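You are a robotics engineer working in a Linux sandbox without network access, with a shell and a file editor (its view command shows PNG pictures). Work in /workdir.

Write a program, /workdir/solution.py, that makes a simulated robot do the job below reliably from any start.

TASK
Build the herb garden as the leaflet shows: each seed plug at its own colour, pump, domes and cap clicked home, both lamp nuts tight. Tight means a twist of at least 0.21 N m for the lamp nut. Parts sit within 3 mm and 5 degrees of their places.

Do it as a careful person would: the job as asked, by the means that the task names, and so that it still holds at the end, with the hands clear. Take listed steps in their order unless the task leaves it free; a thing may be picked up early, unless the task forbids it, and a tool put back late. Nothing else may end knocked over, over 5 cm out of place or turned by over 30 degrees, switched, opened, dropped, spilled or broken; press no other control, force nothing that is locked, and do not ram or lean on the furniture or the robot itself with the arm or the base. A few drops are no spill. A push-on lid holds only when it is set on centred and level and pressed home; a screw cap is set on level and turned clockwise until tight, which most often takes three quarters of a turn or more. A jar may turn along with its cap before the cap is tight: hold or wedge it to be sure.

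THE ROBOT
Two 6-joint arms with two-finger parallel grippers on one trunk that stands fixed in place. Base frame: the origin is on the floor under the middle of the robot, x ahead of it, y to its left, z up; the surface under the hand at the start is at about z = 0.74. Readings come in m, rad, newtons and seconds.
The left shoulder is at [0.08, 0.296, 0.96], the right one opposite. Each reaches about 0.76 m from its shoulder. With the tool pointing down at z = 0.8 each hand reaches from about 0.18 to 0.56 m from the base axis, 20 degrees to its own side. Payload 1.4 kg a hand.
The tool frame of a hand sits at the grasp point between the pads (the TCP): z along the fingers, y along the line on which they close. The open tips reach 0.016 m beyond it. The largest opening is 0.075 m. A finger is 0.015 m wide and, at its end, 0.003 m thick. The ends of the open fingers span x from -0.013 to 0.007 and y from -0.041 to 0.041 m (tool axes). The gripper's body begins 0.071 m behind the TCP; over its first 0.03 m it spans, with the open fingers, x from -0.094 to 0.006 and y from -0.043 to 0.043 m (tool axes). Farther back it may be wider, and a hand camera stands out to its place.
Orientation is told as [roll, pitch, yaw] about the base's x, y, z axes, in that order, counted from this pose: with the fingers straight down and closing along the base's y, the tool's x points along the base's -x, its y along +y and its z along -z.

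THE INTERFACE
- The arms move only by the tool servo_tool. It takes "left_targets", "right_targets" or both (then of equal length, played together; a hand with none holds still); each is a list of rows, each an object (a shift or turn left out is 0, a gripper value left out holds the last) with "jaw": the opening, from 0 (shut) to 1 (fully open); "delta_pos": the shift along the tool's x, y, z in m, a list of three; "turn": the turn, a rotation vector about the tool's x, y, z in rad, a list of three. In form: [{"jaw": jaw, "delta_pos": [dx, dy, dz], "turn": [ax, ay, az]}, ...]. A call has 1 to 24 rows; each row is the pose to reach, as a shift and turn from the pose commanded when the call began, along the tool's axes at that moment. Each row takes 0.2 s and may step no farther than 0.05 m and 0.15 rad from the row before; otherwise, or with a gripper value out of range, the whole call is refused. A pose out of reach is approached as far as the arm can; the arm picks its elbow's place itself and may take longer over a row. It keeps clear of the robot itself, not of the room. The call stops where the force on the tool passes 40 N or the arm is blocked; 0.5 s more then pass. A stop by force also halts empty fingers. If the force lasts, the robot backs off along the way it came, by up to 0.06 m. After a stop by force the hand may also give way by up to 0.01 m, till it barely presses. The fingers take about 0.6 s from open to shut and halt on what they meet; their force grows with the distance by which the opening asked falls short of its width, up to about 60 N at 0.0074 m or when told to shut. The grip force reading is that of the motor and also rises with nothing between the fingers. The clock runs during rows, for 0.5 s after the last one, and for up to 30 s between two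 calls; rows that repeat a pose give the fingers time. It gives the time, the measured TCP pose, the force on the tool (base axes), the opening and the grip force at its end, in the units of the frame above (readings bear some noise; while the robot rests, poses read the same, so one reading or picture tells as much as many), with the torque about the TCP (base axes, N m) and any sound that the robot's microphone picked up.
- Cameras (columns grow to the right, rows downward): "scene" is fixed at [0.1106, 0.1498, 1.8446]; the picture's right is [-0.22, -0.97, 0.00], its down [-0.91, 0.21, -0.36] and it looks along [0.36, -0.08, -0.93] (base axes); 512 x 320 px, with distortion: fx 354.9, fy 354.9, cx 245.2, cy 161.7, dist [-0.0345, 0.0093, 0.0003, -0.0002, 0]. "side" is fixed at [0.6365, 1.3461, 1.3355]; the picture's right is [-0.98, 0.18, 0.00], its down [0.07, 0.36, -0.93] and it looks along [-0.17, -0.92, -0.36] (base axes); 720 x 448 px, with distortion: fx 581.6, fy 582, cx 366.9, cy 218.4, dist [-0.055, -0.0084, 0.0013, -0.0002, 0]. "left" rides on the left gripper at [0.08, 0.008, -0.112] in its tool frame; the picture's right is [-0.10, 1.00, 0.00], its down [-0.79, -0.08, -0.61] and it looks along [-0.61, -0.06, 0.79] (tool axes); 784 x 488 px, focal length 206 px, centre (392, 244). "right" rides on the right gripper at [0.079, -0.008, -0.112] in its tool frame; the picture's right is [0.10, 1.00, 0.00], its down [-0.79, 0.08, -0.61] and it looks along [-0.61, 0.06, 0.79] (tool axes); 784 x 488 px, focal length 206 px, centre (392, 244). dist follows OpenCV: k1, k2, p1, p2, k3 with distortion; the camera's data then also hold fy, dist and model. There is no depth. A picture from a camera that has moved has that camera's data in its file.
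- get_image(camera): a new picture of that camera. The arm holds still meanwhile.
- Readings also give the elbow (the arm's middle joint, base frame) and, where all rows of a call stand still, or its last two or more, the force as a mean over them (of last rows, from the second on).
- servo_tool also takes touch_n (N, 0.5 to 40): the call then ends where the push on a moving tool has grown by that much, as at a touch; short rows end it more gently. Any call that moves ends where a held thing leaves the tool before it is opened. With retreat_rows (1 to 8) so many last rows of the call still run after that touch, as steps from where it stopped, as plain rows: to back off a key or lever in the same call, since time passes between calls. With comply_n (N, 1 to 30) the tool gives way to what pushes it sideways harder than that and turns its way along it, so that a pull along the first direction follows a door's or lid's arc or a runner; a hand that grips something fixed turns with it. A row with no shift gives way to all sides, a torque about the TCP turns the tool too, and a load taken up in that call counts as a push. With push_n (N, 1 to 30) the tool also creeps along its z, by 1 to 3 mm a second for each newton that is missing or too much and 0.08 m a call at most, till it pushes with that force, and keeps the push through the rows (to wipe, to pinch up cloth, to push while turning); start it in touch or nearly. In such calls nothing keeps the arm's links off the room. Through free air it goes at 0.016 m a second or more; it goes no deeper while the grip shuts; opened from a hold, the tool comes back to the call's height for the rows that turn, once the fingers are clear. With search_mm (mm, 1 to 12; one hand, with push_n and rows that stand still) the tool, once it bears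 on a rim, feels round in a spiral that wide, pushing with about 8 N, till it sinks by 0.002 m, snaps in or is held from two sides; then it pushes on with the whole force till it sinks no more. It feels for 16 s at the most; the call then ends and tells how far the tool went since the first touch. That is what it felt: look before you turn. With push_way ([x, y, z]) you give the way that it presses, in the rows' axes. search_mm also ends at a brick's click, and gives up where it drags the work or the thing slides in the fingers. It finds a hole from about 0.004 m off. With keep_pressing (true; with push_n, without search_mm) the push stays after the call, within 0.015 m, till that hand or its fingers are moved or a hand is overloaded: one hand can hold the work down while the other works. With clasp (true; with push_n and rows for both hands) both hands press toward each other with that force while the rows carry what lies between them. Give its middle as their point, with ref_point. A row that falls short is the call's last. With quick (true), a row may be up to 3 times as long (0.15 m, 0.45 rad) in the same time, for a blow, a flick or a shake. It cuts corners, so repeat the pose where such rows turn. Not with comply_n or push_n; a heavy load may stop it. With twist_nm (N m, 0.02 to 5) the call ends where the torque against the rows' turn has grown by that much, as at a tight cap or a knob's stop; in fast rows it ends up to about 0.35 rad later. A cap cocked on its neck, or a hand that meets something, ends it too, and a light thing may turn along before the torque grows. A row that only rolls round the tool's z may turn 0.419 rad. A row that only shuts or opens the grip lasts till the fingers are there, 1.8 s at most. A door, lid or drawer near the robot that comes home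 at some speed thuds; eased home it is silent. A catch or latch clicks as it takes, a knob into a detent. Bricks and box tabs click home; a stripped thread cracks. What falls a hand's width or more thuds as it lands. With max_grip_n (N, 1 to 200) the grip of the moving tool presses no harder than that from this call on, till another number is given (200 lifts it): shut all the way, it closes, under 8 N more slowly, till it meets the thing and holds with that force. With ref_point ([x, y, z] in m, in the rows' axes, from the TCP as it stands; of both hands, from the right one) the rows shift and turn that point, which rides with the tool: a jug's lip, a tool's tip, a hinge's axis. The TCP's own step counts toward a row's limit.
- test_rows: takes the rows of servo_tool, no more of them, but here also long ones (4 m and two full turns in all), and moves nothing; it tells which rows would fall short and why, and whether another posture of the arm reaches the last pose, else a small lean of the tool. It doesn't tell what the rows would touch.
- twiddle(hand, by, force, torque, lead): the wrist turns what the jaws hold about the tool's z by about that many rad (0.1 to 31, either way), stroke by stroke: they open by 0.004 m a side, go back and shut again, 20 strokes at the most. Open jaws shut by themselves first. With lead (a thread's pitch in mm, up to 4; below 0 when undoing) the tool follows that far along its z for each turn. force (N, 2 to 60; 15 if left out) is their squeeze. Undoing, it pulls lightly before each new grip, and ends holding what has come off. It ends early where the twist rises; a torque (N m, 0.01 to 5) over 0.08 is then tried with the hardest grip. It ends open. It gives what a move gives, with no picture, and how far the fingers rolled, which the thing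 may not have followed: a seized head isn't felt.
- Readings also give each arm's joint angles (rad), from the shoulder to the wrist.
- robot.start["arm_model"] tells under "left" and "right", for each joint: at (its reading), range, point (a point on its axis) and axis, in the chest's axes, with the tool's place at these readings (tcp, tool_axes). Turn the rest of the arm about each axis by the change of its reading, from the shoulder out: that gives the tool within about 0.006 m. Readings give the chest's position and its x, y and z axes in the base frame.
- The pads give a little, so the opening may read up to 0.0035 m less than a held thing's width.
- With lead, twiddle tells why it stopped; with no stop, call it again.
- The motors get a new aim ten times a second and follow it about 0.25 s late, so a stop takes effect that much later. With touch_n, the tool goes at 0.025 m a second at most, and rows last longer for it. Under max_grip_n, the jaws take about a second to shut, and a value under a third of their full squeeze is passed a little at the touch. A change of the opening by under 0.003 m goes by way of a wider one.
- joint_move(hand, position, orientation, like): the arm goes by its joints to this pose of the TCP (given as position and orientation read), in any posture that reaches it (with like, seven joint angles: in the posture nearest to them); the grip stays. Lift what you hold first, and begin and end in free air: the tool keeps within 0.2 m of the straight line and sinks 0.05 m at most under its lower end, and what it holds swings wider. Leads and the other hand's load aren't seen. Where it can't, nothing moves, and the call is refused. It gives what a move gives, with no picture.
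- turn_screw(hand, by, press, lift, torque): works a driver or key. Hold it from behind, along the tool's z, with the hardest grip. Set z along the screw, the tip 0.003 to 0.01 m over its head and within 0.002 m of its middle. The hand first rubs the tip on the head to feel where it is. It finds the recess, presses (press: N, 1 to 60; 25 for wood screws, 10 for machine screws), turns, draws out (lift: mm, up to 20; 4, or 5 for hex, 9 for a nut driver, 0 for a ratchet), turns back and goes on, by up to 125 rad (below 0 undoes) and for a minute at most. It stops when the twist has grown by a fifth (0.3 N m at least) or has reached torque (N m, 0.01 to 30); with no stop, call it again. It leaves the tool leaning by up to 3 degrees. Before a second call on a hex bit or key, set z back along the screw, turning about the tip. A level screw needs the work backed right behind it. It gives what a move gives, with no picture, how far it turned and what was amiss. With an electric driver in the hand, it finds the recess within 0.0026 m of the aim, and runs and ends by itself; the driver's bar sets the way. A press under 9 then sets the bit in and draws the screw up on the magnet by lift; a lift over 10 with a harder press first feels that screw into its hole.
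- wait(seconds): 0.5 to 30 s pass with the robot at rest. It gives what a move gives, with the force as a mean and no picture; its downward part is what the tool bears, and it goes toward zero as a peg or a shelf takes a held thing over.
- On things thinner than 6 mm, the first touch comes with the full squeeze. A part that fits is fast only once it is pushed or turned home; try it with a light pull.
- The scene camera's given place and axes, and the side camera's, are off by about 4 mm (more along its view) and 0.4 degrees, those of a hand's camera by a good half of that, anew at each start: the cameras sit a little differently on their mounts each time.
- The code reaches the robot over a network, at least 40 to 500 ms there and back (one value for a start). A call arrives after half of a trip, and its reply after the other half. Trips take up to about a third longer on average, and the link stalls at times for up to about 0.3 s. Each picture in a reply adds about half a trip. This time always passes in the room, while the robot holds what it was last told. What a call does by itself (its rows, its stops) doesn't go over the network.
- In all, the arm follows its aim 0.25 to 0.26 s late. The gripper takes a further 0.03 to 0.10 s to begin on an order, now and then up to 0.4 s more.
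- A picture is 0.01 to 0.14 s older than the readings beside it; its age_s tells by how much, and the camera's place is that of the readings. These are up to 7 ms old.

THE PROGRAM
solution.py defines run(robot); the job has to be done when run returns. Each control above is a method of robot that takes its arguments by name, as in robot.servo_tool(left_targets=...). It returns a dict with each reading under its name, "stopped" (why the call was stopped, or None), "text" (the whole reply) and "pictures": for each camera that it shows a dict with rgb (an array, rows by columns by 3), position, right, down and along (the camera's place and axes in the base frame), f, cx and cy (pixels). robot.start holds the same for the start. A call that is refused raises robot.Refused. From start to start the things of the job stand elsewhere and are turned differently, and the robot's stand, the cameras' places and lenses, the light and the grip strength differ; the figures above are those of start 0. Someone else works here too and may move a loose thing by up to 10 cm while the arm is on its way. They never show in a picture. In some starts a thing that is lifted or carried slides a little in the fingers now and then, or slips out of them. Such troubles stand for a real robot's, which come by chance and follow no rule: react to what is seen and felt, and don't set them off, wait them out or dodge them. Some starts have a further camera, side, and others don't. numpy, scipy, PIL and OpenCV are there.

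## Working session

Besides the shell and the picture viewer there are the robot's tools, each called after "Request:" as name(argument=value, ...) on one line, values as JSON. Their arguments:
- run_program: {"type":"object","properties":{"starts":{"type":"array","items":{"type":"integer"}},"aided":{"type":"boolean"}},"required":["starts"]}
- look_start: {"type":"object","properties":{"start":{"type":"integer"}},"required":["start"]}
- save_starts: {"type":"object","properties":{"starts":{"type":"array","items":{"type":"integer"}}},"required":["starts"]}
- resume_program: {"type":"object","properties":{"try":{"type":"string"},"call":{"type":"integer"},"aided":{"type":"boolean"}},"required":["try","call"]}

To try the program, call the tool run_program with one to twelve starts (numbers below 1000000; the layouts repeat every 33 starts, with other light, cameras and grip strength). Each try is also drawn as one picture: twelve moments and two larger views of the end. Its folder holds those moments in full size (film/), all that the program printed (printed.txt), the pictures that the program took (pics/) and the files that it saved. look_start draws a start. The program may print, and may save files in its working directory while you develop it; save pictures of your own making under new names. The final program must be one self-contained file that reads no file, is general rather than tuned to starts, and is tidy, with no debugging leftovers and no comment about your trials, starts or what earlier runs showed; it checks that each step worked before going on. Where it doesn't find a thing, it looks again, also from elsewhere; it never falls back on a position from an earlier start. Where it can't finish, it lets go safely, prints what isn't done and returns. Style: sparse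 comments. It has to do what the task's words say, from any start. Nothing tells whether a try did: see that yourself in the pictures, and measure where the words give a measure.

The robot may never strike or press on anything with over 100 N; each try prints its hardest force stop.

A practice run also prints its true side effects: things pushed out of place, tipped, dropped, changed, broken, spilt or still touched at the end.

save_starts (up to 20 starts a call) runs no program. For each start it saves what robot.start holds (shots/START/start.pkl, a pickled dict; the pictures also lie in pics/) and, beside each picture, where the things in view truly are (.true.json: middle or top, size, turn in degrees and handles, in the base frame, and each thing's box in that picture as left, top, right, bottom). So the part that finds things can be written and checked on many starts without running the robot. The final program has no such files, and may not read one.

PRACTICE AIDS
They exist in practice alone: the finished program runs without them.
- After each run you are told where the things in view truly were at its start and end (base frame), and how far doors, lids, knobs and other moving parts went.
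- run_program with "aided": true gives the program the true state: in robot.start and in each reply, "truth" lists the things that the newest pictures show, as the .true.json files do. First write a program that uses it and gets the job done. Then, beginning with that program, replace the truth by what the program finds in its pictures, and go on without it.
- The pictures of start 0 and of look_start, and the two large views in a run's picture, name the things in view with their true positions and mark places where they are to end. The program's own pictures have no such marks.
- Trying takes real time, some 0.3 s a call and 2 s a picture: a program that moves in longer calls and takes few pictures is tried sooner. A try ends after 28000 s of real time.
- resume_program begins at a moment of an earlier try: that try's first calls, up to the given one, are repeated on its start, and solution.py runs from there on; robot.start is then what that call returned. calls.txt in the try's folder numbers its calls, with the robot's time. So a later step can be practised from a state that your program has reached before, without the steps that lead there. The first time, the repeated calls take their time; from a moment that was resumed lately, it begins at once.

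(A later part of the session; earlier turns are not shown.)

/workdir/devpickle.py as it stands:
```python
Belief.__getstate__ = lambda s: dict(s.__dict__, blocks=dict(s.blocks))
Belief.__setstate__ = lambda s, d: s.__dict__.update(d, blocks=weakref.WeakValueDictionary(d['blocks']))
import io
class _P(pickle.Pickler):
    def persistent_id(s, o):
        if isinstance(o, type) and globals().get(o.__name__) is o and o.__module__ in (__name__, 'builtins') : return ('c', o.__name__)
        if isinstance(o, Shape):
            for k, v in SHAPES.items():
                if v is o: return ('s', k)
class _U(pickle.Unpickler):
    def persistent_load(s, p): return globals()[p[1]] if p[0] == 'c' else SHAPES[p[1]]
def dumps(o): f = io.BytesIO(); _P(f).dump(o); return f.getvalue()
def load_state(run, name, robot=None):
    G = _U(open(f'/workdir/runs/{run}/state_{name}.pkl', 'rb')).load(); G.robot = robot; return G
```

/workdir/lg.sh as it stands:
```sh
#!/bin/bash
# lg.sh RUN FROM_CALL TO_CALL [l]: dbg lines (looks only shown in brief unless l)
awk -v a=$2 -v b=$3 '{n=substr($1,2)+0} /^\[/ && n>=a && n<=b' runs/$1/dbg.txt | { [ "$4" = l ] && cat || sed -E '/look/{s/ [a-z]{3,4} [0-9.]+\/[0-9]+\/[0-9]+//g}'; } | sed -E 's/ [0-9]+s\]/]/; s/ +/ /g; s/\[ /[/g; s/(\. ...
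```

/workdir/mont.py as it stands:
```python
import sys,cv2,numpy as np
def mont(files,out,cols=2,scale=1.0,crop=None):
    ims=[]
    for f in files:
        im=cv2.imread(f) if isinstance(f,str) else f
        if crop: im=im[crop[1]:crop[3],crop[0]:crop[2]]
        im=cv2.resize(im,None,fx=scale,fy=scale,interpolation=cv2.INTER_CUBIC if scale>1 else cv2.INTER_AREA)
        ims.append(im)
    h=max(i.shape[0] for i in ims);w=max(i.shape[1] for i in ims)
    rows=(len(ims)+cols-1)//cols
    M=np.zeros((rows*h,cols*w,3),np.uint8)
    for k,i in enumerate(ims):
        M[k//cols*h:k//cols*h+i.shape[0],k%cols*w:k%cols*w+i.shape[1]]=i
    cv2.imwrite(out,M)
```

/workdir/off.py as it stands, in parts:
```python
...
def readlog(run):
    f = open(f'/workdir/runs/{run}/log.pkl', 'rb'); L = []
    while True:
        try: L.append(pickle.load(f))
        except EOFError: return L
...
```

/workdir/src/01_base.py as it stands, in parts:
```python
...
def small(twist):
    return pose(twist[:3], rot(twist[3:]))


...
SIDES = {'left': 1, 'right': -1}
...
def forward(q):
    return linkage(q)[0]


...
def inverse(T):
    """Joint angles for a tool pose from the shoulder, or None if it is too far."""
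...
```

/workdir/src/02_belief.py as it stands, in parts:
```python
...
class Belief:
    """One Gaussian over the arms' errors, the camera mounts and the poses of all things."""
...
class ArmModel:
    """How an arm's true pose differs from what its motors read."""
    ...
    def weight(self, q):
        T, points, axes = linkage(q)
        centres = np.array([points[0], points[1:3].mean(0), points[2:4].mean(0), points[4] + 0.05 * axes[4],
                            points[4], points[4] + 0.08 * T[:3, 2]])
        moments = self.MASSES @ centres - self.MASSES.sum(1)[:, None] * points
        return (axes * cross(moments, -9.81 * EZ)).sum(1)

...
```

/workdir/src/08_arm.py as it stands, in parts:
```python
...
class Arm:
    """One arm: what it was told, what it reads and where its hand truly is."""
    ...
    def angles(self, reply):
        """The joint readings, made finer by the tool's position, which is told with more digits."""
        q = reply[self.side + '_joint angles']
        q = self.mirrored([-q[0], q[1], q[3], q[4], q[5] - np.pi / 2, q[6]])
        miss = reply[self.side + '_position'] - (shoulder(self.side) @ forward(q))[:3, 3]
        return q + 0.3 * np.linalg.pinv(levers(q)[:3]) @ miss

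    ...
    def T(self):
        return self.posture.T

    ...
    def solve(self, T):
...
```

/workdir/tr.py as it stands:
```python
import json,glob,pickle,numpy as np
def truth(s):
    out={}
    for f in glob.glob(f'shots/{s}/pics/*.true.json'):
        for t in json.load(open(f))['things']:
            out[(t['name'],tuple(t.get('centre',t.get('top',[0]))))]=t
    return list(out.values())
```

Request:
resume_program(try="019_start4", call=121)

```text
start 4: the program ran to its end; ended at 447 s after 206 calls; force stops 0; side effects: none; picture: runs/021_start4/film.png
truly, at the start (base frame, m): garden tank middle [0.55, -0.076, 0.775], turned -97.0 degrees; pod deck middle [0.453, 0.197, 0.751], turned -177.0 degrees; pod basket middle [0.297, 0.434, 0.764], turned 41.0 degrees; basil seed plug middle [0.402, -0.341, 0.776], turned -89.0 degrees; pod basket middle [0.432, 0.299, 0.764], turned 73.0 degrees; thyme seed plug middle [0.462, -0.34, 0.776], turned -89.0 degrees; pod basket middle [0.435, 0.41, 0.764], turned 28.0 degrees; dill seed plug middle [0.671, -0.337, 0.77], turned 117.0 degrees; pod basket middle [0.751, 0.292, 0.764], turned -14.0 degrees; chive seed plug middle [0.342, -0.342, 0.776], turned -89.0 degrees; lamp bar middle [0.305, -0.095, 0.748], turned -90.0 degrees; lamp post middle [0.491, -0.514, 0.835], turned -84.0 degrees; lamp post middle [0.575, -0.504, 0.835], turned -84.0 degrees; water pump middle [0.403, 0.016, 0.758], turned -96.0 degrees; pod dome middle [0.339, -0.557, 0.758], turned 165.0 degrees; pod dome middle [0.409, -0.408, 0.758], turned -90.0 degrees
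truly, at the end (base frame, m): garden tank middle [0.454, -0.049, 0.775], turned -87.0 degrees; pod deck middle [0.453, -0.048, 0.813], turned -87.0 degrees; pod basket middle [0.447, 0.069, 0.795], turned -32.0 degrees; basil seed plug middle [0.464, 0.085, 0.829], turned -46.0 degrees; pod basket middle [0.45, 0.009, 0.795], turned 38.0 degrees; thyme seed plug middle [0.462, -0.34, 0.776], turned -89.0 degrees; pod basket middle [0.456, -0.107, 0.795], turned -29.0 degrees; dill seed plug middle [0.671, -0.337, 0.77], turned 117.0 degrees; pod basket middle [0.459, -0.166, 0.795], turned -61.0 degrees; chive seed plug middle [0.341, -0.342, 0.776], turned -89.0 degrees; lamp bar middle [0.305, -0.095, 0.748], turned -90.0 degrees; lamp post middle [0.491, -0.514, 0.835], turned -84.0 degrees; lamp post middle [0.575, -0.504, 0.835], turned -84.0 degrees; water pump middle [0.454, -0.049, 0.766], turned -87.0 degrees; pod dome middle [0.339, -0.557, 0.758], turned 165.0 degrees; pod dome middle [0.409, -0.408, 0.758], turned -90.0 degrees
ion.py", line 1572, in confirm
    raise Mishap(f'the {thing.kind} is not where it should be')
<run_path>.Mishap: the basil is not where it should be
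```

```bash
cd /workdir && ./lg.sh 021_start4 0 210
```

```text
[0] pick deck left lean 20 cost 2.0 [0.43 0.19 0.74 ]
[3] look l DECK 0.92/331/2
[4] approach [2.12 -1.30 -0.60]
[5] approach [0.24 -0.14 -0.34]
[6] gripped deck [0.00]
[8] look l DECK 0.83/328/0
[8] in hand [0.02 0.06 -0.61 -0.23 -0.59 0.15 ]
[8] tight route -0.00 [-38, -32, -26, -18, -33, -7, -15, -7, -31, -8, -7, -13, -8, -31, -10, -7, -8, -13, -10, -8, -7, -10, -8, -10, -10] [9. 7. 6. 5. 15. 30. 30. 30. 30.
[10] look l TANK 0.84/170/10 DECK 0.91/315/0
[11] approach [-0.27 1.21 -1.93]
[12] look l TANK 0.83/173/11 DECK 0.89/320/0
[12] line up seen [0.95 -1.40] turn -0.13 tilt [0.26 0.53] height 8.5
[13] line up [1.24 -0.47 ] turn -0.26 tilt [0.58 0.24] height 6.2
[14] line up [-0.45 2.63] turn 0.10 tilt [1.07 0.57] height 6.2
[15] line up [-0.19 0.05] turn 0.03 tilt [0.40 0.72] height 6.3
[16] look l TANK 0.84/173/8 DECK 0.91/319/0
[16] line up seen [-0.67 -0.21] turn 0.05 tilt [0.42 0.75] height 6.3
[17] sunk [2.67]
[18] approach [-1.35 0.48 -0.98]
[19] look l TANK 0.83/175/6 DECK 0.89/320/0
[19] line up seen [0.38 -1.52] turn 0.07 tilt [-0. 0.38] height 8.3
[20] line up [0.16 1.08 ] turn -0.05 tilt [0.73 0.37] height 9.1
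[21] line up [-0.86 1.82] turn -0.01 tilt [0.62 0.79] height 9.0
[22] line up [-0.77 1.02] turn -0.19 tilt [0.58 0.58] height 8.1
[23] line up [-0.50 0.93] turn 0.03 tilt [0.42 0.48] height 5.9
[24] line up [1.06 -0.30] turn -0.06 tilt [0.16 0.09] height 4.7
[25] line up [-0.12 1.12] turn -0.29 tilt [0.52 0.35] height 5.3
[26] line up [-1.74 2.51] turn -0.06 tilt [0.69 0.68] height 5.1
[27] line up [0.10 0.08] turn -0.20 tilt [0.22 0.40] height 5.1
[28] look l TANK 0.84/173/6 DECK 0.90/320/0
[28] line up seen [-0.17 0.11] turn -0.18 tilt [0.23 0.39] height 4.8
[29] sunk [7.11]
[30] pressed [1.27 -1.22 -1.28 -0.25 -0.19 0.01]
[31] look l TANK 0.90/239/6 DECK 0.83/254/0
[31] seen [-0.17 -0.81 -0.15 -0.56 0.01 -0.01 ]
[34] look l DECK 0.85/259/0
[34] fitted deck [-0.42 -0.89 0.02 -0.51 0.03 0.01]
[34] SAVED deck2
[34] pick basket left lean 10 cost 0.0 [0.28 0.43 0.74 ]
[37] look l BASKET 0.85/140/6
[38] approach [1.51 1.50 0.47 ]
[39] approach [1.50 0.78 0.38]
[40] approach [0.74 0.21 0.58]
[41] gripped basket [0.00]
[43] look l BASKET 0.74/142/0
[43] in hand [0.10 0.03 0.01 -0.21 0.74 0.02]
[45] look l DECK 0.92/262/2 BASKET 0.56/131/1
[46] approach [-0.04 0.63 -2.49]
[47] sought basket 0.52 0.52 [4.92 -0.57 -0.19 -1.20 -6.85 1.07]
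[47] look l DECK 0.94/279/0 BASKET 0.52/142/8
[47] line up seen [1.81 -0.31] turn 0.00 tilt [0.97 0.57] height 9.2
[48] line up [-0.03 -0.49] turn 0.00 tilt [1.19 0.76] height 9.2
[49] look l DECK 0.91/273/1 BASKET 0.55/135/5
[49] line up seen [-0.10 0.97] turn 0.00 tilt [1.64 1.06] height 9.0
[50] sunk [3.89]
[51] pressed [7.05 1.65 5.22 0.64 -1.42 -0.14]
[52] look l DECK 0.95/230/3 BASKET 0.59/118/8
[52] seen [0.82 -0.23 5.28 -2.19 3.79 0.01]
[55] look l BASKET 0.82/102/8
[55] fitted basket [-1.45 -0.70 1.89 -0.17 0.34 -0.17]
[55] SAVED basket3
[55] pick basket left lean 10 cost 0.0 [0.41 0.3 0.74 ]
[57] look l BASKET 0.75/144/1
[58] approach [1.73 -0.92 0. ]
[59] approach [-0.21 0.28 0.00]
[60] gripped basket [0.00]
[62] look l BASKET 0.56/153/0
[62] in hand [-1.76 0.04 0.15 0.16 -0.01 -0.03]
[64] look l DECK 0.91/304/5 BASKET 0.59/138/7
[65] approach [1.19 -0.88 -2.09]
[66] look l DECK 0.90/322/2 BASKET 0.59/139/1
[66] line up seen [3.63 -2.36] turn -0.00 tilt [0.30 -0.21] height 8.7
[67] line up [-2.8 1.97] turn -0.00 tilt [1.64 -0.08] height 9.3
[68] line up [-0.12 -1.89] turn -0.00 tilt [0.69 -0.13] height 7.6
[69] look l DECK 0.90/324/2 BASKET 0.59/139/0
[69] line up seen [0.51 -1.39] turn -0.00 tilt [0.68 -0.04] height 7.6
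[70] sunk [0.90]
[71] approach [0.03 -0.66 -0.97]
[72] look l DECK 0.91/316/0 BASKET 0.64/139/1
[72] line up seen [3.78 -3.94] turn -0.00 tilt [-0.06 0.32] height 7.3
[73] line up [-1.03 0.94] turn -0.00 tilt [1.09 -0.03] height 6.2
[74] look l DECK 0.90/324/1 BASKET 0.60/136/0
[74] line up seen [-1.19 1.04] turn -0.00 tilt [1.03 0.1 ] height 6.6
[75] sunk [4.01]
[76] pressed [5.14 0.37 3.46 0.15 -1.28 0.15]
[77] look l DECK 0.86/254/1 BASKET 0.61/120/3
[77] seen [2.26 -0.02 3.33 0.13 1.91 0.04]
[80] look l BASKET 0.79/102/3
[80] fitted basket [-0.07 0.07 0.69 0.69 -0.08 -0.50]
[80] SAVED basket4
[80] pick basket left lean 30 cost 1.4 [0.42 0.41 0.74 ]
[82] look l BASKET 0.80/161/1
[83] approach [2.53 -0.15 -0.27]
[84] approach [-0.71 -0.43 -1.57]
[85] gripped basket [0.00]
[87] look l BASKET 0.64/176/5
[87] in hand [-3.70 -0.04 0.62 0.36 0.34 -0.19]
[90] look l DECK 0.87/194/4 BASKET 0.67/164/1
[91] approach [2.85 1. -1.62]
[92] look l DECK 0.87/177/2 BASKET 0.69/161/5
[92] line up seen [5.16 -1.57] turn 0.00 tilt [-0.48 -0.44] height 9.0
[93] line up [1.29 -3.27] turn -0.00 tilt [-0.66 0.19] height 4.6
[94] line up [-0.14 0.83] turn 0.00 tilt [0.23 -0.09] height 6.1
[95] look l DECK 0.86/182/1 BASKET 0.68/159/1
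[95] line up seen [1.19 1.57] turn 0.00 tilt [0.13 -0.16] height 6.1
[96] sunk [-0.17]
[97] approach [1.36 -2.60 6.50]
[98] approach [1.96 -1.89 2.10]
[99] look l DECK 0.87/173/2 BASKET 0.66/161/0
[99] line up seen [4.29 -0.77] turn 0.00 tilt [-1.01 -0.39] height 4.9
[100] line up [0.14 0.31] turn -0.00 tilt [-0.34 0.23] height 5.7
[101] look l DECK 0.86/186/1 BASKET 0.68/161/0
[101] line up seen [0.12 0.54] turn -0.00 tilt [-0.31 0.23 ] height 6.0
[102] sunk [4.85]
[103] pressed [-1.08 -1.73 0.60 0.08 0.26 0.00]
[104] look l DECK 0.85/148/2 BASKET 0.76/112/5
[104] seen [0.58 -0.49 -0.20 0.18 0.32 -0.03]
[107] look l BASKET 0.88/125/0
[107] fitted basket [0.97 -0.27 -0.36 0.41 0.26 0.13]
[107] SAVED basket5
[107] pick basket left lean 50 cost 2.7 [0.73 0.29 0.74 ]
[109] look l BASKET 0.76/160/23
[110] approach [-0.61 0.15 -5.54]
[111] approach [0.18 -1.34 -1.69]
[112] approach [0.68 1.11 -4.73]
[113] approach [-0.59 -0.78 -5.05]
[114] approach [2.71 -1.11 5.19]
[115] approach [-0.27 0.68 -2.47]
[117] gripped basket [0.00]
[119] look l BASKET 0.76/138/2
[119] in hand [-1.85 -0.05 -2.59 0.11 2.51 -0.05]
[122] look l DECK 0.88/191/1 BASKET 0.73/125/0
[123] approach [2.25 -0.17 -3.83]
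[124] approach [2.24 1.19 -1.78]
[125] look l DECK 0.86/173/0 BASKET 0.73/123/2
[125] line up seen [3.28 -0.9 ] turn 0.00 tilt [0.00 -0.58] height 9.3
[126] line up [-0.06 -0.55 ] turn -0.00 tilt [0.69 -0.14] height 11.3
[127] look l DECK 0.85/183/0 BASKET 0.73/128/0
[127] line up seen [0.21 -0.38] turn -0.00 tilt [0.67 -0.25] height 11.2
[128] sunk [1.57]
[129] approach [-0.88 -1.92 8.83]
[130] approach [-0.91 -2.11 -3.34]
[131] approach [1.65 -3.03 1.96]
[132] look l DECK 0.84/167/1 BASKET 0.70/121/4
[132] line up seen [4.27 -5.30] turn -0.00 tilt [-2.03 0.15] height 4.8
[133] line up [1.84 -2.44] turn -0.00 tilt [-1.16 0.16] height 6.5
[134] line up [0.66 -0.56] turn -0.00 tilt [-0.56 0.10] height 8.0
[135] look l DECK 0.87/172/0 BASKET 0.73/121/0
[135] line up seen [0.53 -0.55] turn -0.00 tilt [-0.42 -0.02] height 8.0
[136] sunk [1.31]
[137] approach [-0.71 -2.24 8.31]
[138] approach [1.18 -2.03 1.02]
[139] look l DECK 0.87/169/1 BASKET 0.71/119/2
[139] line up seen [3.85 -4.42] turn -0.00 tilt [-1.77 0.20] height 5.4
[140] line up [1.43 -1.97] turn -0.00 tilt [-0.96 0.22] height 6.8
[141] line up [-0.23 -0.18] turn -0.00 tilt [-0.30 0.20] height 8.1
[142] look l DECK 0.87/176/0 BASKET 0.72/122/1
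[142] line up seen [-0.11 -0.06] turn -0.00 tilt [-0.27 0.20] height 8.6
[143] sunk [1.48]
[144] approach [0.58 -1.15 8.40]
[145] approach [0.86 -1.87 0.65]
[146] look l DECK 0.87/170/0 BASKET 0.71/115/1
[146] line up seen [2.99 -3.61] turn -0.00 tilt [-1.67 0.34] height 6.7
[147] line up [2.44 -2.80] turn -0.00 tilt [-1.38 0.32] height 6.7
[148] line up [2.57 -2.76] turn -0.00 tilt [-1.41 0.32] height 6.5
[149] line up [0.77 -0.72 ] turn -0.00 tilt [-0.72 0.30] height 8.2
[150] look l DECK 0.86/174/0 BASKET 0.73/120/1
[150] line up seen [0.80 -0.38] turn -0.00 tilt [-0.86 0.13 ] height 8.1
[151] sunk [1.62]
[152] approach [0.62 -1.24 8.96]
[153] approach [1.10 -1.81 -0.53]
[154] look l DECK 0.86/171/0 BASKET 0.74/116/4
[154] line up seen [4.06 -4.60] turn -0.00 tilt [-2.00 0.38] height 7.2
[155] line up [1.29 -2.39] turn -0.00 tilt [-1.15 0.45] height 8.9
[156] line up [1.63 -2.49 ] turn -0.00 tilt [-1.20 0.47] height 8.5
[157] line up [1.41 -2.15] turn -0.00 tilt [-1.09 0.47] height 8.8
[158] line up [1.22 -1.75 ] turn -0.00 tilt [-0.98 0.47] height 9.1
[159] line up [1.71 -2.48 ] turn -0.00 tilt [-1.20 0.49] height 8.5
[160] line up [1.83 -2.45] turn -0.00 tilt [-1.21 0.50] height 8.5
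[161] line up [1.19 -1.88] turn -0.00 tilt [-0.99 0.48] height 9.1
[162] look l DECK 0.87/178/0 BASKET 0.73/120/5
[162] line up seen [1.28 -1.98] turn -0.00 tilt [-1.43 0.49] height 9.0
[163] sunk [1.11]
[164] approach [1.07 -1.46 6.63]
[165] approach [2.06 -2.80 4.89]
[166] approach [1.11 -1.31 -2.12]
[167] look l DECK 0.87/172/0 BASKET 0.76/113/7
[167] line up seen [4.70 -5.81] turn -0.00 tilt [-2.49 0.57] height 8.9
[168] line up [2.34 -3.12] turn 0.00 tilt [-1.64 0.53] height 10.3
[169] line up [1.12 -1.63] turn 0.00 tilt [-1.13 0.49] height 11.8
[170] line up [1.45 -1.88] turn 0.00 tilt [-1.23 0.51] height 11.6
[171] line up [-0.41 0.41] turn -0.00 tilt [-0.48 0.48] height 13.5
[172] look l DECK 0.86/184/1 BASKET 0.73/130/6
[172] line up seen [-0.54 0.65] turn -0.00 tilt [-0.87 0.40] height 13.1
[173] sunk [1.28]
[174] approach [-0.16 -2.25 8.24]
[175] approach [1.56 -1.53 0.68]
[176] look l DECK 0.85/175/0 BASKET 0.76/110/6
[176] line up seen [3.15 -3.56] turn 0.00 tilt [-2.51 0.48] height 6.3
[177] line up [2.68 -3.53] turn 0.00 tilt [-2.4 0.57] height 5.8
[178] line up [1.50 -2.05] turn 0.00 tilt [-1.91 0.56] height 7.5
[179] line up [0.28 -0.43] turn 0.00 tilt [-1.40 0.51] height 8.8
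[180] look l DECK 0.87/177/0 BASKET 0.72/122/3
[180] line up seen [0.27 -0.39] turn -0.00 tilt [-1.84 0.42] height 8.2
[181] sunk [3.56]
[182] pressed [-1.62 -1.92 1.58 0.37 0.12 -0.11]
[183] look l DECK 0.80/128/1 BASKET 0.70/87/2
[183] seen [-1.68 0.07 2.29 0.39 1.34 0.11]
[186] look l BASKET 0.82/96/1
[186] fitted basket [-0.51 -0.12 0.07 0.12 0.50 0.04]
[186] SAVED basket6
[186] pick basil right lean 20 cost 0.7 [0.38 -0.34 0.74]
[190] look r BASIL 0.91/80/0
[191] approach [2.07 -0.15 0.72]
[192] approach [2.64 -1.21 1.04]
[193] approach [1.38 0.21 0.81]
[194] gripped basil [0.00]
[196] look r BASIL 0.89/95/1
[196] in hand [1.56 -0.03 -0.45 1.04 0.07 -0.46]
[198] look r BASKET 0.87/83/0 BASIL 0.92/85/0
[199] approach [-0.75 0.67 -1.27]
[200] look r BASKET 0.88/79/0 BASIL 0.87/85/0
[200] line up seen [0.74 0.98] turn -0.00 tilt [0.47 -0.28] height 8.1
[201] sunk [2.96]
[202] pressed [32.88 -6.96 22.02 -1.47 -6.59 0.49]
[203] sought basket 0.00 0.66 [-1.70 2.41 3.46 5.54 4.41 -3.19 ]
[203] sought basil 0.00 0.53 [-12.93 7.39 -1.82 8.69 28.36 -0. ]
[203] look r BASKET 0.64/143/0 BASIL 0.00/81/36
[203] seen [32.77 -5.97 14.91 0.17 2.28 3.46]
[206] sought basil 0.24 0.32 [-5.72 1.43 2.48 10.27 19.88 -0. ]
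[206] look r BASIL 0.24/81/20
[206] Traceback (most recent call last):
[206] cpu 8.61
```

View /workdir/runs/021_start4/film.png

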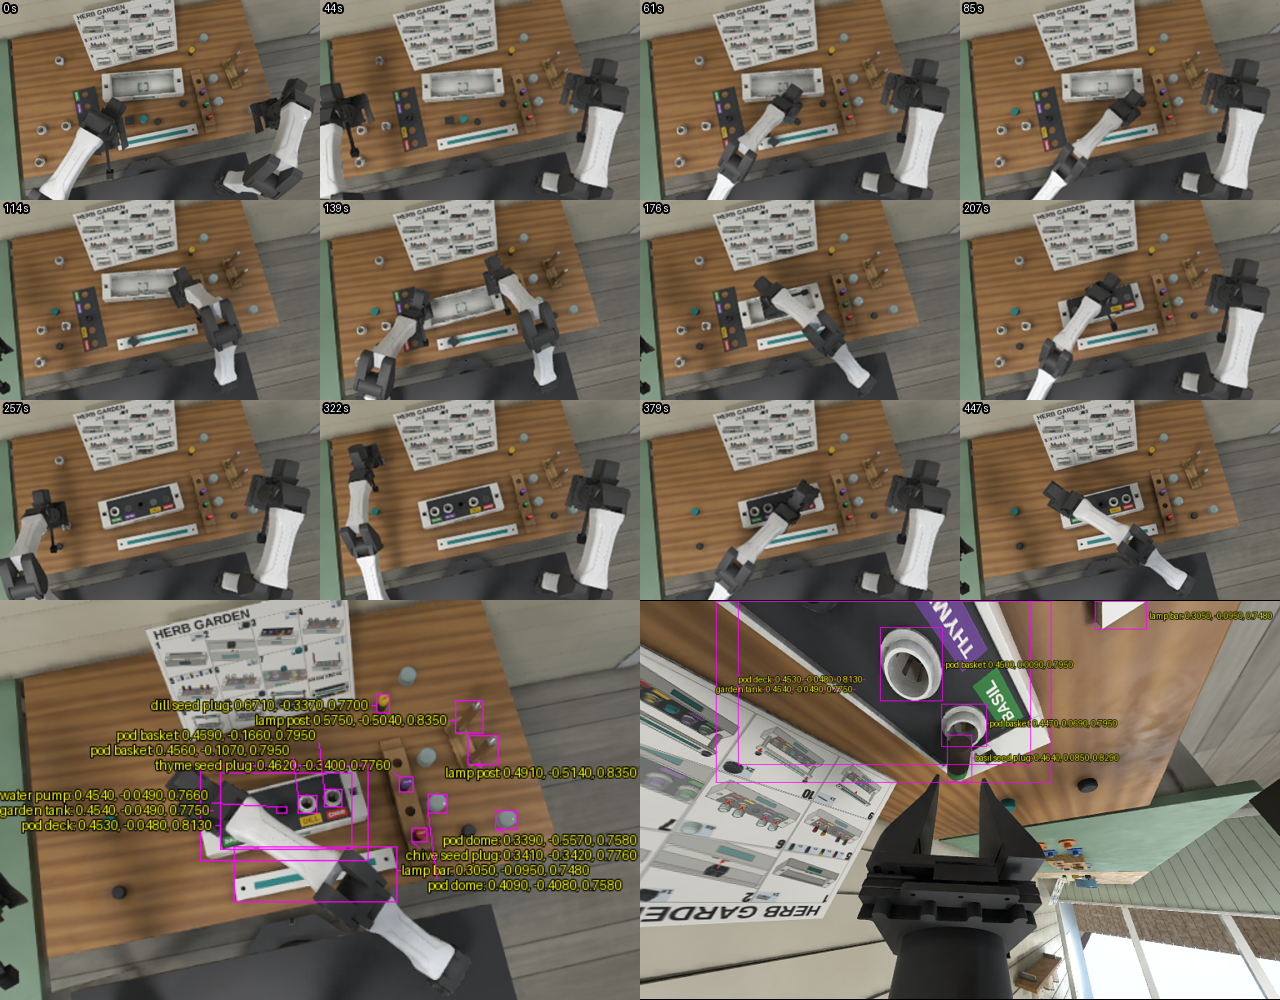

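```bash
cd /workdir && cat jt.py && python jt.py 021_start4 right 197 206; python see.py 021_start4 198:basil:70 200:basil:70 203:basil:70 52:basket:70 55:basket:70 183:basket:70 -n
```

```text
"""jt.py RUN SIDE FROM TO: per call, change of q and aim - q in mrad"""
from off import *
def joints(run,side):
    L=readlog(run);a=Arm.__new__(Arm);a.side,a.sign=side,SIDES[side];aim=q=a.angles(L[0][2]);out=[]
    for n,(name,kw,r) in enumerate(L):
        if name in('get_image','start'): continue
        rows=kw.get(side+'_targets');q0,q=q,a.angles(r)
        aims=[aim]+[inverse(forward(aim)@small(np.r_[w['delta_pos'],w['turn']])) for w in rows or []]
        aim=q if r['stopped'] else aims[-1]
        if 'aims' in r: aim=r['aims'][side]
        out.append((n,q0,q,np.array(aims),r))
    return out
if __name__=='__main__':
    np.set_printoptions(formatter={'float':lambda x:'%5.0f'%x})
    for n,q0,q,aims,r in joints(sys.argv[1],sys.argv[2]):
        if int(sys.argv[3])<=n<=int(sys.argv[4]): print(n,len(aims)-1,'dq',(q-q0)*1e3,'lag',(aims[-1]-q)*1e3,'F',np.array(r[sys.argv[2]+'_contact_force']))
197 21 dq [  895   663 -1332   639    75   206] lag [    2    51     4    -5     7     4] F [  -10    -9    -3]
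199 3 dq [   -5    32   -12    -3    -9    -2] lag [   -1    33    29   -42    -5   -14] F [   -7    -7    -1]
201 5 dq [    0    17     9    -4     2    -0] lag [   -0    48    26   -21     6    -2] F [   -2    -1     3]
202 14 dq [    2   -33   178  -284    11    -1] lag [   -1    71    54    68    -5    -5] F [    3     2     6]
204 3 dq [    1     7     2    22    -2    -0] lag [   -1    13    23   -44    10    -4] F [   -1    -1    -2]
205 4 dq [   -1    -3   -77    98    -0     0] lag [   -1    -2    -4     3     5    -1] F [    0     0    -3]
```

View /workdir/v/a.png

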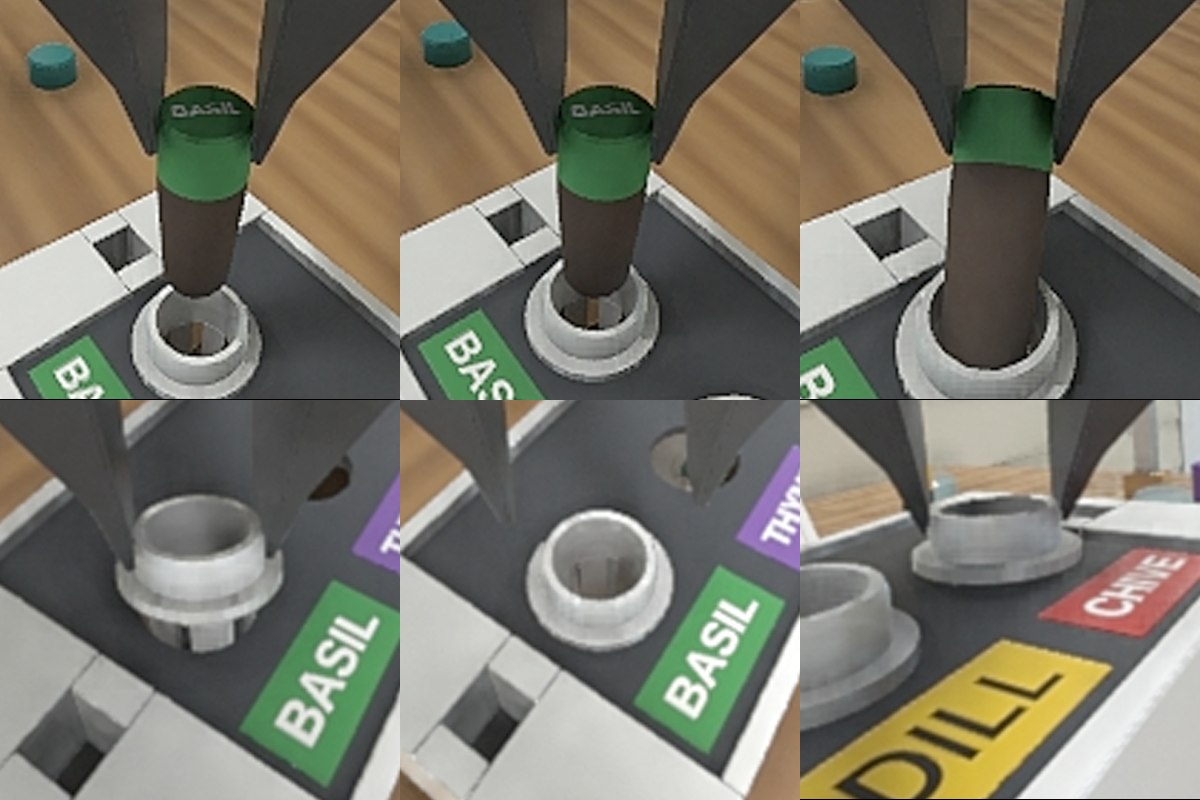

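```bash
cd /workdir && python see.py 021_start4 119:basket:45 122:basket:45 127:basket:45 87:basket:45 109:basket:45 43:basket:45 -n && cp v/a.png v/b.png && python see.py 021_start4 119:basket:45 127:basket:45 109:basket:45
```

```text
(no output)
```

View /workdir/v/b.png

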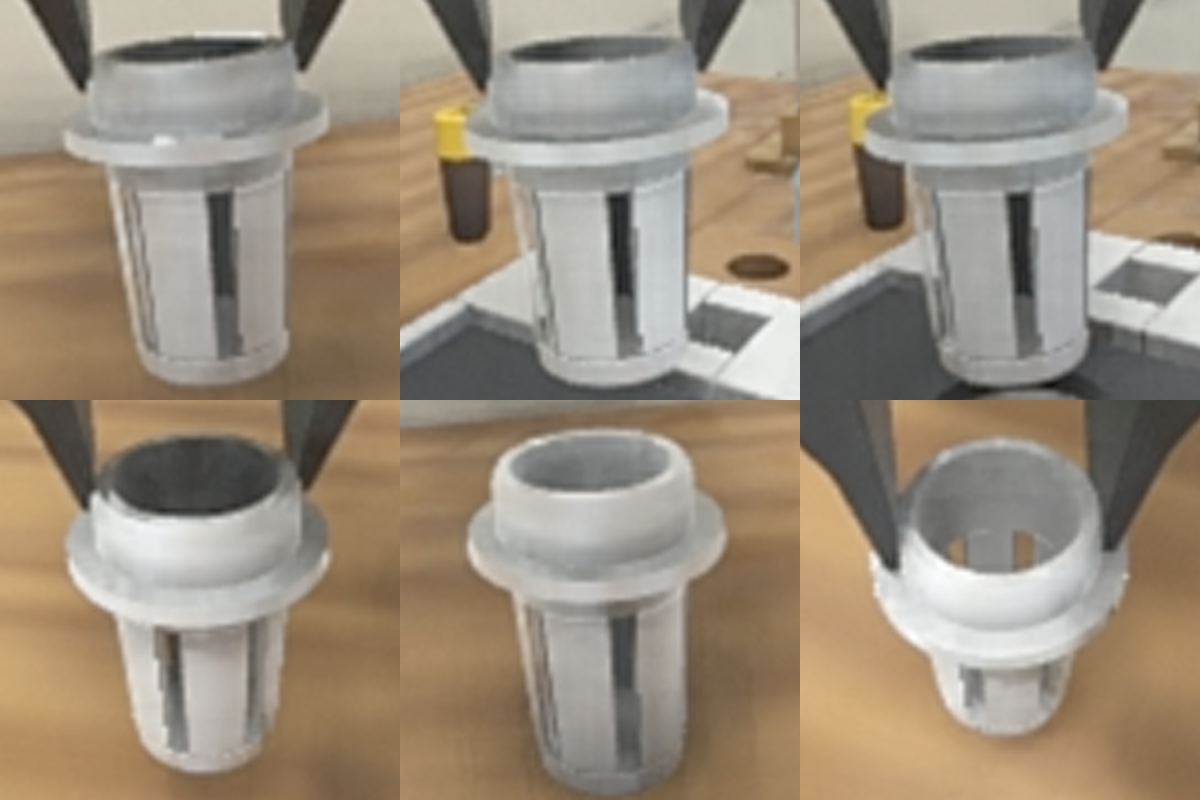

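View /workdir/v/a.png

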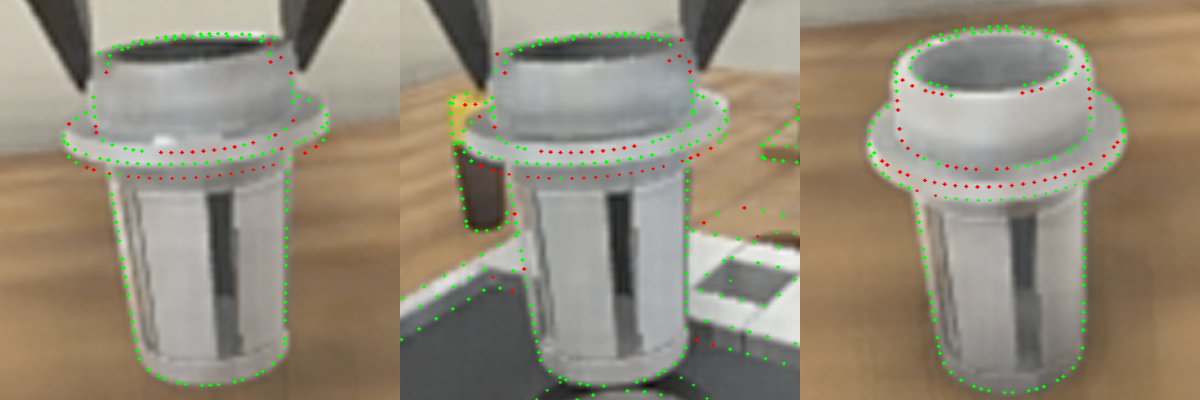

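```bash
cd /workdir
cat > exp/lag.py <<'EOF'
import sys;sys.path[:0]=['/workdir']
from off import *
def joints(run,side,aim0=None):
    L=readlog(run);a=Arm.__new__(Arm);a.side,a.sign=side,SIDES[side];aim=q=a.angles(L[0][2]);out=[]
    if aim0 is not None: aim=aim0
    for n,(name,kw,r) in enumerate(L):
        if name in('get_image','start'): continue
        rows=kw.get(side+'_targets');q0,q=q,a.angles(r)
        aims=[aim]+[inverse(forward(aim)@small(np.r_[w['delta_pos'],w['turn']])) for w in rows or []]
        aim=q if r['stopped'] else aims[-1]
        if rows: out.append((n,q0,q,np.array(aims),r[side+'_width']))
    return out
M=ArmModel(Belief(),'left')
G=load_state('019_start4','pump1')
sets={'4L':joints('021_start4','left',G.left.aim)[:]+joints('019_start4','left')[:60],'4R':joints('019_start4','right')[:60]}
for r in ('019_start3','019_start10','016_start3','016_start10'):
    for s in SIDES: sets.setdefault(r[9:]+s[0],[]).extend(joints(r,s))
for k,S in sets.items():
    print(k)
    for j in range(6):
        X,Y=[],[]
        for n,q0,q,aims,w in S:
            if 0.02<w<0.029: continue
            lag=aims[-1][j]-q[j];d=np.diff(aims[:,j]);d=d[np.abs(d)>1e-5]
            if not len(d): continue
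            run=0
            for x in d[::-1]:
                if x*d[-1]<0: break
                run+=x
            if abs(run)<0.045 or abs(lag)>0.05: continue
            s=np.sign(run);t=M.weight(q)[j];X.append([1,t,s,s*abs(t)]);Y.append(lag*1e3)
        if len(X)<8: continue
        X,Y=np.array(X),np.array(Y);c=np.linalg.solve(X.T@X+np.diag([0.01,0.1,0.01,0.1]),X.T@Y)
        print('  j%d n%d'%(j+1,len(X)),c.round(1),'sd %.1f'%np.std(Y-X@c),'tau',X[:,1].min().round(2),X[:,1].max().round(2), 'mean+ %.1f mean- %.1f'%(Y[X[:,2]>0].mean(),Y[X[:,2]<0].mean()))
EOF
python exp/lag.py 2>&1 | grep -v Warn; cat exp/dims2.py
```

```text
4L
  j1 n19 [-0.7  0.   6.3  0. ] sd 1.4 tau 0.0 0.0 mean+ 5.6 mean- -7.0
  j2 n70 [ 1.5 -0.3  7.4  1.6] sd 6.2 tau 4.92 13.42 mean+ 22.0 mean- -22.3
  j3 n50 [12.4 -3.4  0.7  2.5] sd 6.6 tau 4.03 5.95 mean+ 7.9 mean- -18.9
  j4 n104 [ 3.3 -1.5  6.9  7.7] sd 7.2 tau 0.36 1.35 mean+ 14.7 mean- -12.9
  j5 n16 [-1.5  1.5  9.  -3.9] sd 7.1 tau -0.09 0.12 mean+ 7.4 mean- -10.2
  j6 n12 [ 2.2  0.  12.4 -0. ] sd 3.6 tau -0.0 0.0 mean+ 14.6 mean- -10.2
4R
  j1 n11 [-0.8  0.   5.2  0. ] sd 2.4 tau 0.0 0.0 mean+ 4.4 mean- -6.0
  j2 n22 [-7.5  0.7 18.3  0.2] sd 5.6 tau 4.95 11.84 mean+ 19.3 mean- -21.2
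  j3 n17 [-21.5   4.2  20.3  -1.6] sd 5.7 tau 4.01 5.43 mean+ 11.1 mean- -12.9
  j4 n25 [-0.7  3.5 16.  -9.6] sd 11.2 tau 0.36 0.87 mean+ 11.8 mean- -9.8
  j6 n9 [ 0.3 -0.  10.   0. ] sd 2.6 tau -0.0 0.0 mean+ 10.3 mean- -9.7
3l
  j1 n22 [-0.5  0.   3.6  0. ] sd 3.7 tau 0.0 0.0 mean+ 3.1 mean- -4.0
  j2 n48 [16.5 -2.2 11.9  0.9] sd 5.2 tau 4.82 12.53 mean+ 14.6 mean- -21.6
  j3 n33 [-36.7   7.4  56.1  -9.1] sd 12.4 tau 4.13 5.43 mean+ 10.7 mean- -12.6
  j4 n56 [-4.7  9.3  7.7 12.7] sd 8.1 tau 0.3 0.89 mean+ 14.3 mean- -14.0
  j5 n21 [-1.1 -3.5 10.7  3.9] sd 4.1 tau -0.09 0.11 mean+ 9.9 mean- -12.2
  j6 n18 [ 0.1  0.  15.1  0. ] sd 3.0 tau -0.0 0.0 mean+ 15.2 mean- -15.1
3r
  j1 n19 [-0.9  0.   4.2  0. ] sd 4.4 tau 0.0 0.0 mean+ 3.2 mean- -5.1
  j2 n34 [ 3.1 -0.7 -9.   3.4] sd 5.7 tau 4.82 12.13 mean+ 19.4 mean- -17.7
  j3 n30 [-34.    6.6  94.7 -17.1] sd 8.7 tau 4.34 5.43 mean+ 9.9 mean- -13.6
  j4 n41 [ 1.5 -3.1 11.1  4.2] sd 10.5 tau 0.36 0.87 mean+ 13.1 mean- -13.2
  j5 n15 [ 2.4 -5.1 14.4 -2.2] sd 2.4 tau -0.11 0.09 mean+ 17.0 mean- -11.9
  j6 n16 [ 0.5  0.  12.5  0. ] sd 5.1 tau -0.0 0.0 mean+ 13.0 mean- -12.0
10l
  j1 n20 [0.3 0.  5.3 0. ] sd 5.3 tau 0.0 0.0 mean+ 5.6 mean- -5.0
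  j2 n44 [15.3 -1.8 16.7  0.1] sd 6.1 tau 4.8 12.4 mean+ 15.4 mean- -18.6
  j3 n31 [-6.9  0.8  0.   2.5] sd 9.4 tau 3.97 5.44 mean+ 9.2 mean- -15.6
  j4 n55 [ 4.2 -6.8  8.6  6.7] sd 6.8 tau 0.38 0.89 mean+ 12.8 mean- -13.1
  j5 n19 [ 0.9 -9.2 10.3  3.5] sd 2.0 tau -0.09 0.11 mean+ 12.0 mean- -9.9
  j6 n18 [ 0.3 -0.  14.2 -0. ] sd 4.1 tau -0.0 0.0 mean+ 14.5 mean- -13.9
10r
  j1 n19 [0.1 0.  3.7 0. ] sd 3.5 tau 0.0 0.0 mean+ 3.8 mean- -3.6
  j2 n36 [-8.3  0.5 -0.8  2.3] sd 6.0 tau 4.89 12.45 mean+ 19.8 mean- -21.3
  j3 n29 [-29.9   6.4  15.3  -0.3] sd 7.9 tau 3.91 5.43 mean+ 15.4 mean- -12.0
  j4 n49 [-8.   4.7 19.3 -7.2] sd 9.7 tau 0.36 0.87 mean+ 9.9 mean- -21.0
  j5 n20 [-0.8 -6.6 12.7 -1.8] sd 3.6 tau -0.11 0.09 mean+ 12.3 mean- -13.6
  j6 n16 [-1.  0. 14. -0.] sd 3.3 tau -0.0 0.0 mean+ 13.1 mean- -15.0
import sys;sys.path.insert(0,'/workdir')
from off import *
from tr import truth
import json
Belief.SLOTS=125
def tank(L=368,W=120,H=70,l=294,w=108,fl=4,s=17,px=165.5,lw=4,l0=58,l1=64,sl=48,sw=40,sh=10,il=42,iw=34,gap=12,al=100,a0=20,a1=50):
    return Shape(Solid(WHITE, box(L,W,0,H), [box(l,w,fl,H), *[box(s,s,40,H,x) for x in (-px,px)]]),*[Solid(WHITE, box(l,lw,l0,l1,y=y*(w-lw)/2)) for y in (-1,1)],
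      Solid(TEAL, box(sl,sw,fl,sh), [box(il,iw,fl,sh), box(gap,sw,fl,sh)]),Solid(TEAL, box(al,0.2,a0,a1,y=-W/2-.1)))
def deck(L=292,W=106,t=4,d=31,x1=58,x2=118,no=29,ni=20,nh=22,ll=50,lw=22,ly=-38):
    X=(-x2,-x1,x1,x2);b=Round(0,nh,ni)
    return Shape(Solid(DARK, box(L,W,0,t), [Round(0,t,d,x=x) for x in X]+[b]),Solid(DARK, Round(t,nh,no), [b]),*[Solid(c, box(ll,lw,t,t+.2,x,ly)) for (c,_),x in zip(HERBS.values(),X)])
def basket(d0=26,d1=29,f0=33,f1=36,fd=41,h=47,co=32,ci=27):
    b=Round(f0,h,ci);return Shape(Solid(WHITE, Round(0,f0,d0,d1)), Solid(WHITE, Round(f0,f1,fd), [b]),Solid(WHITE, Round(f1,h,co), [b]))
def dome(d=40,h1=29,h=35,d2=33): return Shape(Solid(GLASS, Round(0,h1,d)), Solid(GLASS, Round(h1,h,d,d2)))
def cap(d=36,h1=14,h=16,d2=33): return Shape(Solid(TEAL, Round(0,h1,d)), Solid(TEAL, Round(h1,h,d,d2)))
def nut(d=30,h1=10,h=12,d2=26): return Shape(Solid(DARK, Round(0,h1,d)), Solid(DARK, Round(h1,h,d,d2)))
def pump(L=40,W=32,h1=26,h=35,d=8): return Shape(Solid(DARK, box(L,W,0,h1)), Solid(DARK, Round(h1,h,d)))
def bar(L=368,W=48,h=15,d=10,px=165.5,l=278,w=15): return Shape(Solid(WHITE, box(L,W,0,h), [Round(0,h,d,x=x) for x in (-px,px)]),Solid(TEAL, box(l,w,h,h+.2)))
def post(w=16,h1=150,h=174,d=7): return Shape(Solid(MIRROR, box(w,w,0,h1)), Solid(MIRROR, Round(h1,h,d)))
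def rack(L=248,W=50,h=22,d=23,p=60,L2=320,W2=50,t=6): return Shape(Solid(WOOD, box(L,W,t,h), [Round(t,h,d,x=x*p) for x in (-1.5,-.5,.5,1.5)]),Solid(WOOD, box(L2,W2,0,t)))
def holder(L=149,W=50,t=8,w=32,h=26,p=42,i=18): return Shape(Solid(WOOD, box(L,W,0,t)),*[Solid(WOOD, box(w,w,t,h,x), [box(i,i,t,h,x)]) for x in (-p,p)])
def plug(d0=20,d1=23,h1=40,h=59,d=24,*,c): return Shape(Solid(SOIL, Round(0,h1,d0,d1)), Solid(c, Round(h1,h,d)))
FN={f.__name__:f for f in (tank,deck,basket,dome,cap,nut,pump,bar,post,rack,holder,plug)}
import os
B,V=old_views(['008_start10'])
for a in B.arms: calibrate_mount([v for v in V if v.arm is a and v.width>0.07])
calibrate(B.belief,V)
things=[]
def add(k,x,y,z,yaw): f=Frame(B.belief,pose((x,y,z),rz(yaw*DEG)),doubt((5,5,0),(0,0,3)));f.kind=k;things.append(f);return f
for t in sorted(truth(10),key=lambda t:-t['size'][0]):
    w=t['name'].split();k=w[0] if w[-1]=='plug' else w[-1];f=add(k,*t['centre'][:2],t['foot_top_z'][0],t['yaw']);f.forget(doubt((.3,.3,0),(0,0,.5) if k!='post' else 1))
add('cap',0.4245,0.051,TABLE,0);add('nut',0.4345,-0.015,TABLE,0);add('nut',0.4195,-0.130,TABLE,0);add('rack',0.513,-0.232,TABLE,2);add('holder',0.4725,-0.4185,TABLE,-7)
T0=[f.T for f in things]
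BL={k:[Block(B.belief,2.) for _ in range(0,len(f.__defaults__),6)] for k,f in FN.items()}
def par(k): d=np.array(FN[k].__defaults__,float);return d+np.concatenate([b.value for b in BL[k]])[:len(d)]+0.013*np.sin(np.arange(len(d))+1)
def make(kind,x): return plug(*x,c=HERBS[kind][0]) if kind in HERBS else FN[kind](*x)
key=lambda k:'plug' if k in HERBS else k
bel=B.belief;P0=bel.P.copy();total=np.zeros(bel.size);sh=bel.shift
def shift(s): global total;total=total+s;sh(s)
bel.shift=shift
for v in [V[i] for i in (20,21,34,0)]:
    for f in things[:3]: observe(v,f.T,f.jacobian(),SHAPES[f.kind],[],0.35)
bel.P=P0
for sig in (2.5,2.5,2,2,1.5,1.5,1.2,1,1,0.8,0.7,0.7,0.6,0.6):
    S={k:make(k,par(key(k))) for k in {f.kind for f in things}};D={k:[make(k,par(key(k))+e*1e-3) for e in np.eye(len(par(key(k))))] for k in S}
    H=np.zeros((bel.size,)*2);b=np.zeros(bel.size);sup=[]
    for v in V:
        Jv=v.jacobian()
        for f in things:
            T=f.T;o=Outline(v,T,S[f.kind],v.robot()+[Posed(g.T,S[g.kind]) for g in things if g is not f])
            if len(o.samples)<8: continue
            Jp=o.sensitivity(T);eye=carry(inv(T),v.T[:3,3]);E0=S[f.kind].edges(eye)
            Jd=np.array([((E[o.index,:3]-o.samples[:,:3])*Jp[:,:3]).sum(1)/1e-3 if len(E)==len(E0) else np.zeros(len(Jp)) for E in (d.edges(eye) for d in D[f.kind])]).T
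            st,pl=o.peaks(T,6);sg=max(0.6,sig*min(1,0.2/norm(eye)));w=st*np.exp(-(pl/sg)**2/2);sup.append((f.kind,(st*np.exp(-(pl/1.2)**2/2)).max(1)@o.weight/o.weight.sum()))
            w*=(np.maximum(o.weight,0.4)/(0.1+w.sum(1))/0.7**2*min(1,0.2/norm(eye))**2)[:,None];A=np.c_[Jp,Jd];M=np.zeros((A.shape[1],bel.size));M[:6]=adjoint(inv(T))@(f.jacobian()-Jv)
            M[np.arange(6,len(M)),np.concatenate([np.arange(bel.size)[x.at] for x in BL[key(f.kind)]])[:len(M)-6]]=1
            u=np.flatnonzero(M.any(0));M=M[:,u];H[np.ix_(u,u)]+=M.T@(A.T*w.sum(1)@A)@M;b[u]+=M.T@(A.T@(w*pl).sum(1))
    shift(P0@np.linalg.solve(np.eye(bel.size)+H@P0,b+H@total)-total)
print({k:np.median([s for a,s in sup if a==k]).round(2).item() for k in dict(sup)})
for k,f in FN.items(): print(k,' '.join(f'{n}={x:.1f}' for n,x in zip(f.__code__.co_varnames,par(k))))
for f,T in zip(things,T0): print(f.kind,((f.T[:2,3]-T[:2,3])/MM).round(1),round(tilt_of(f.T)/DEG,1),end='; ')
pickle.dump(([(v.T,v.posture.T,v.width,v.rgb,v.arm.side) for v in V],[(f.kind,f.T) for f in things]),open('/tmp/dims.pkl','wb'))
pickle.dump(S,open('/tmp/shapes.pkl','wb'))
```

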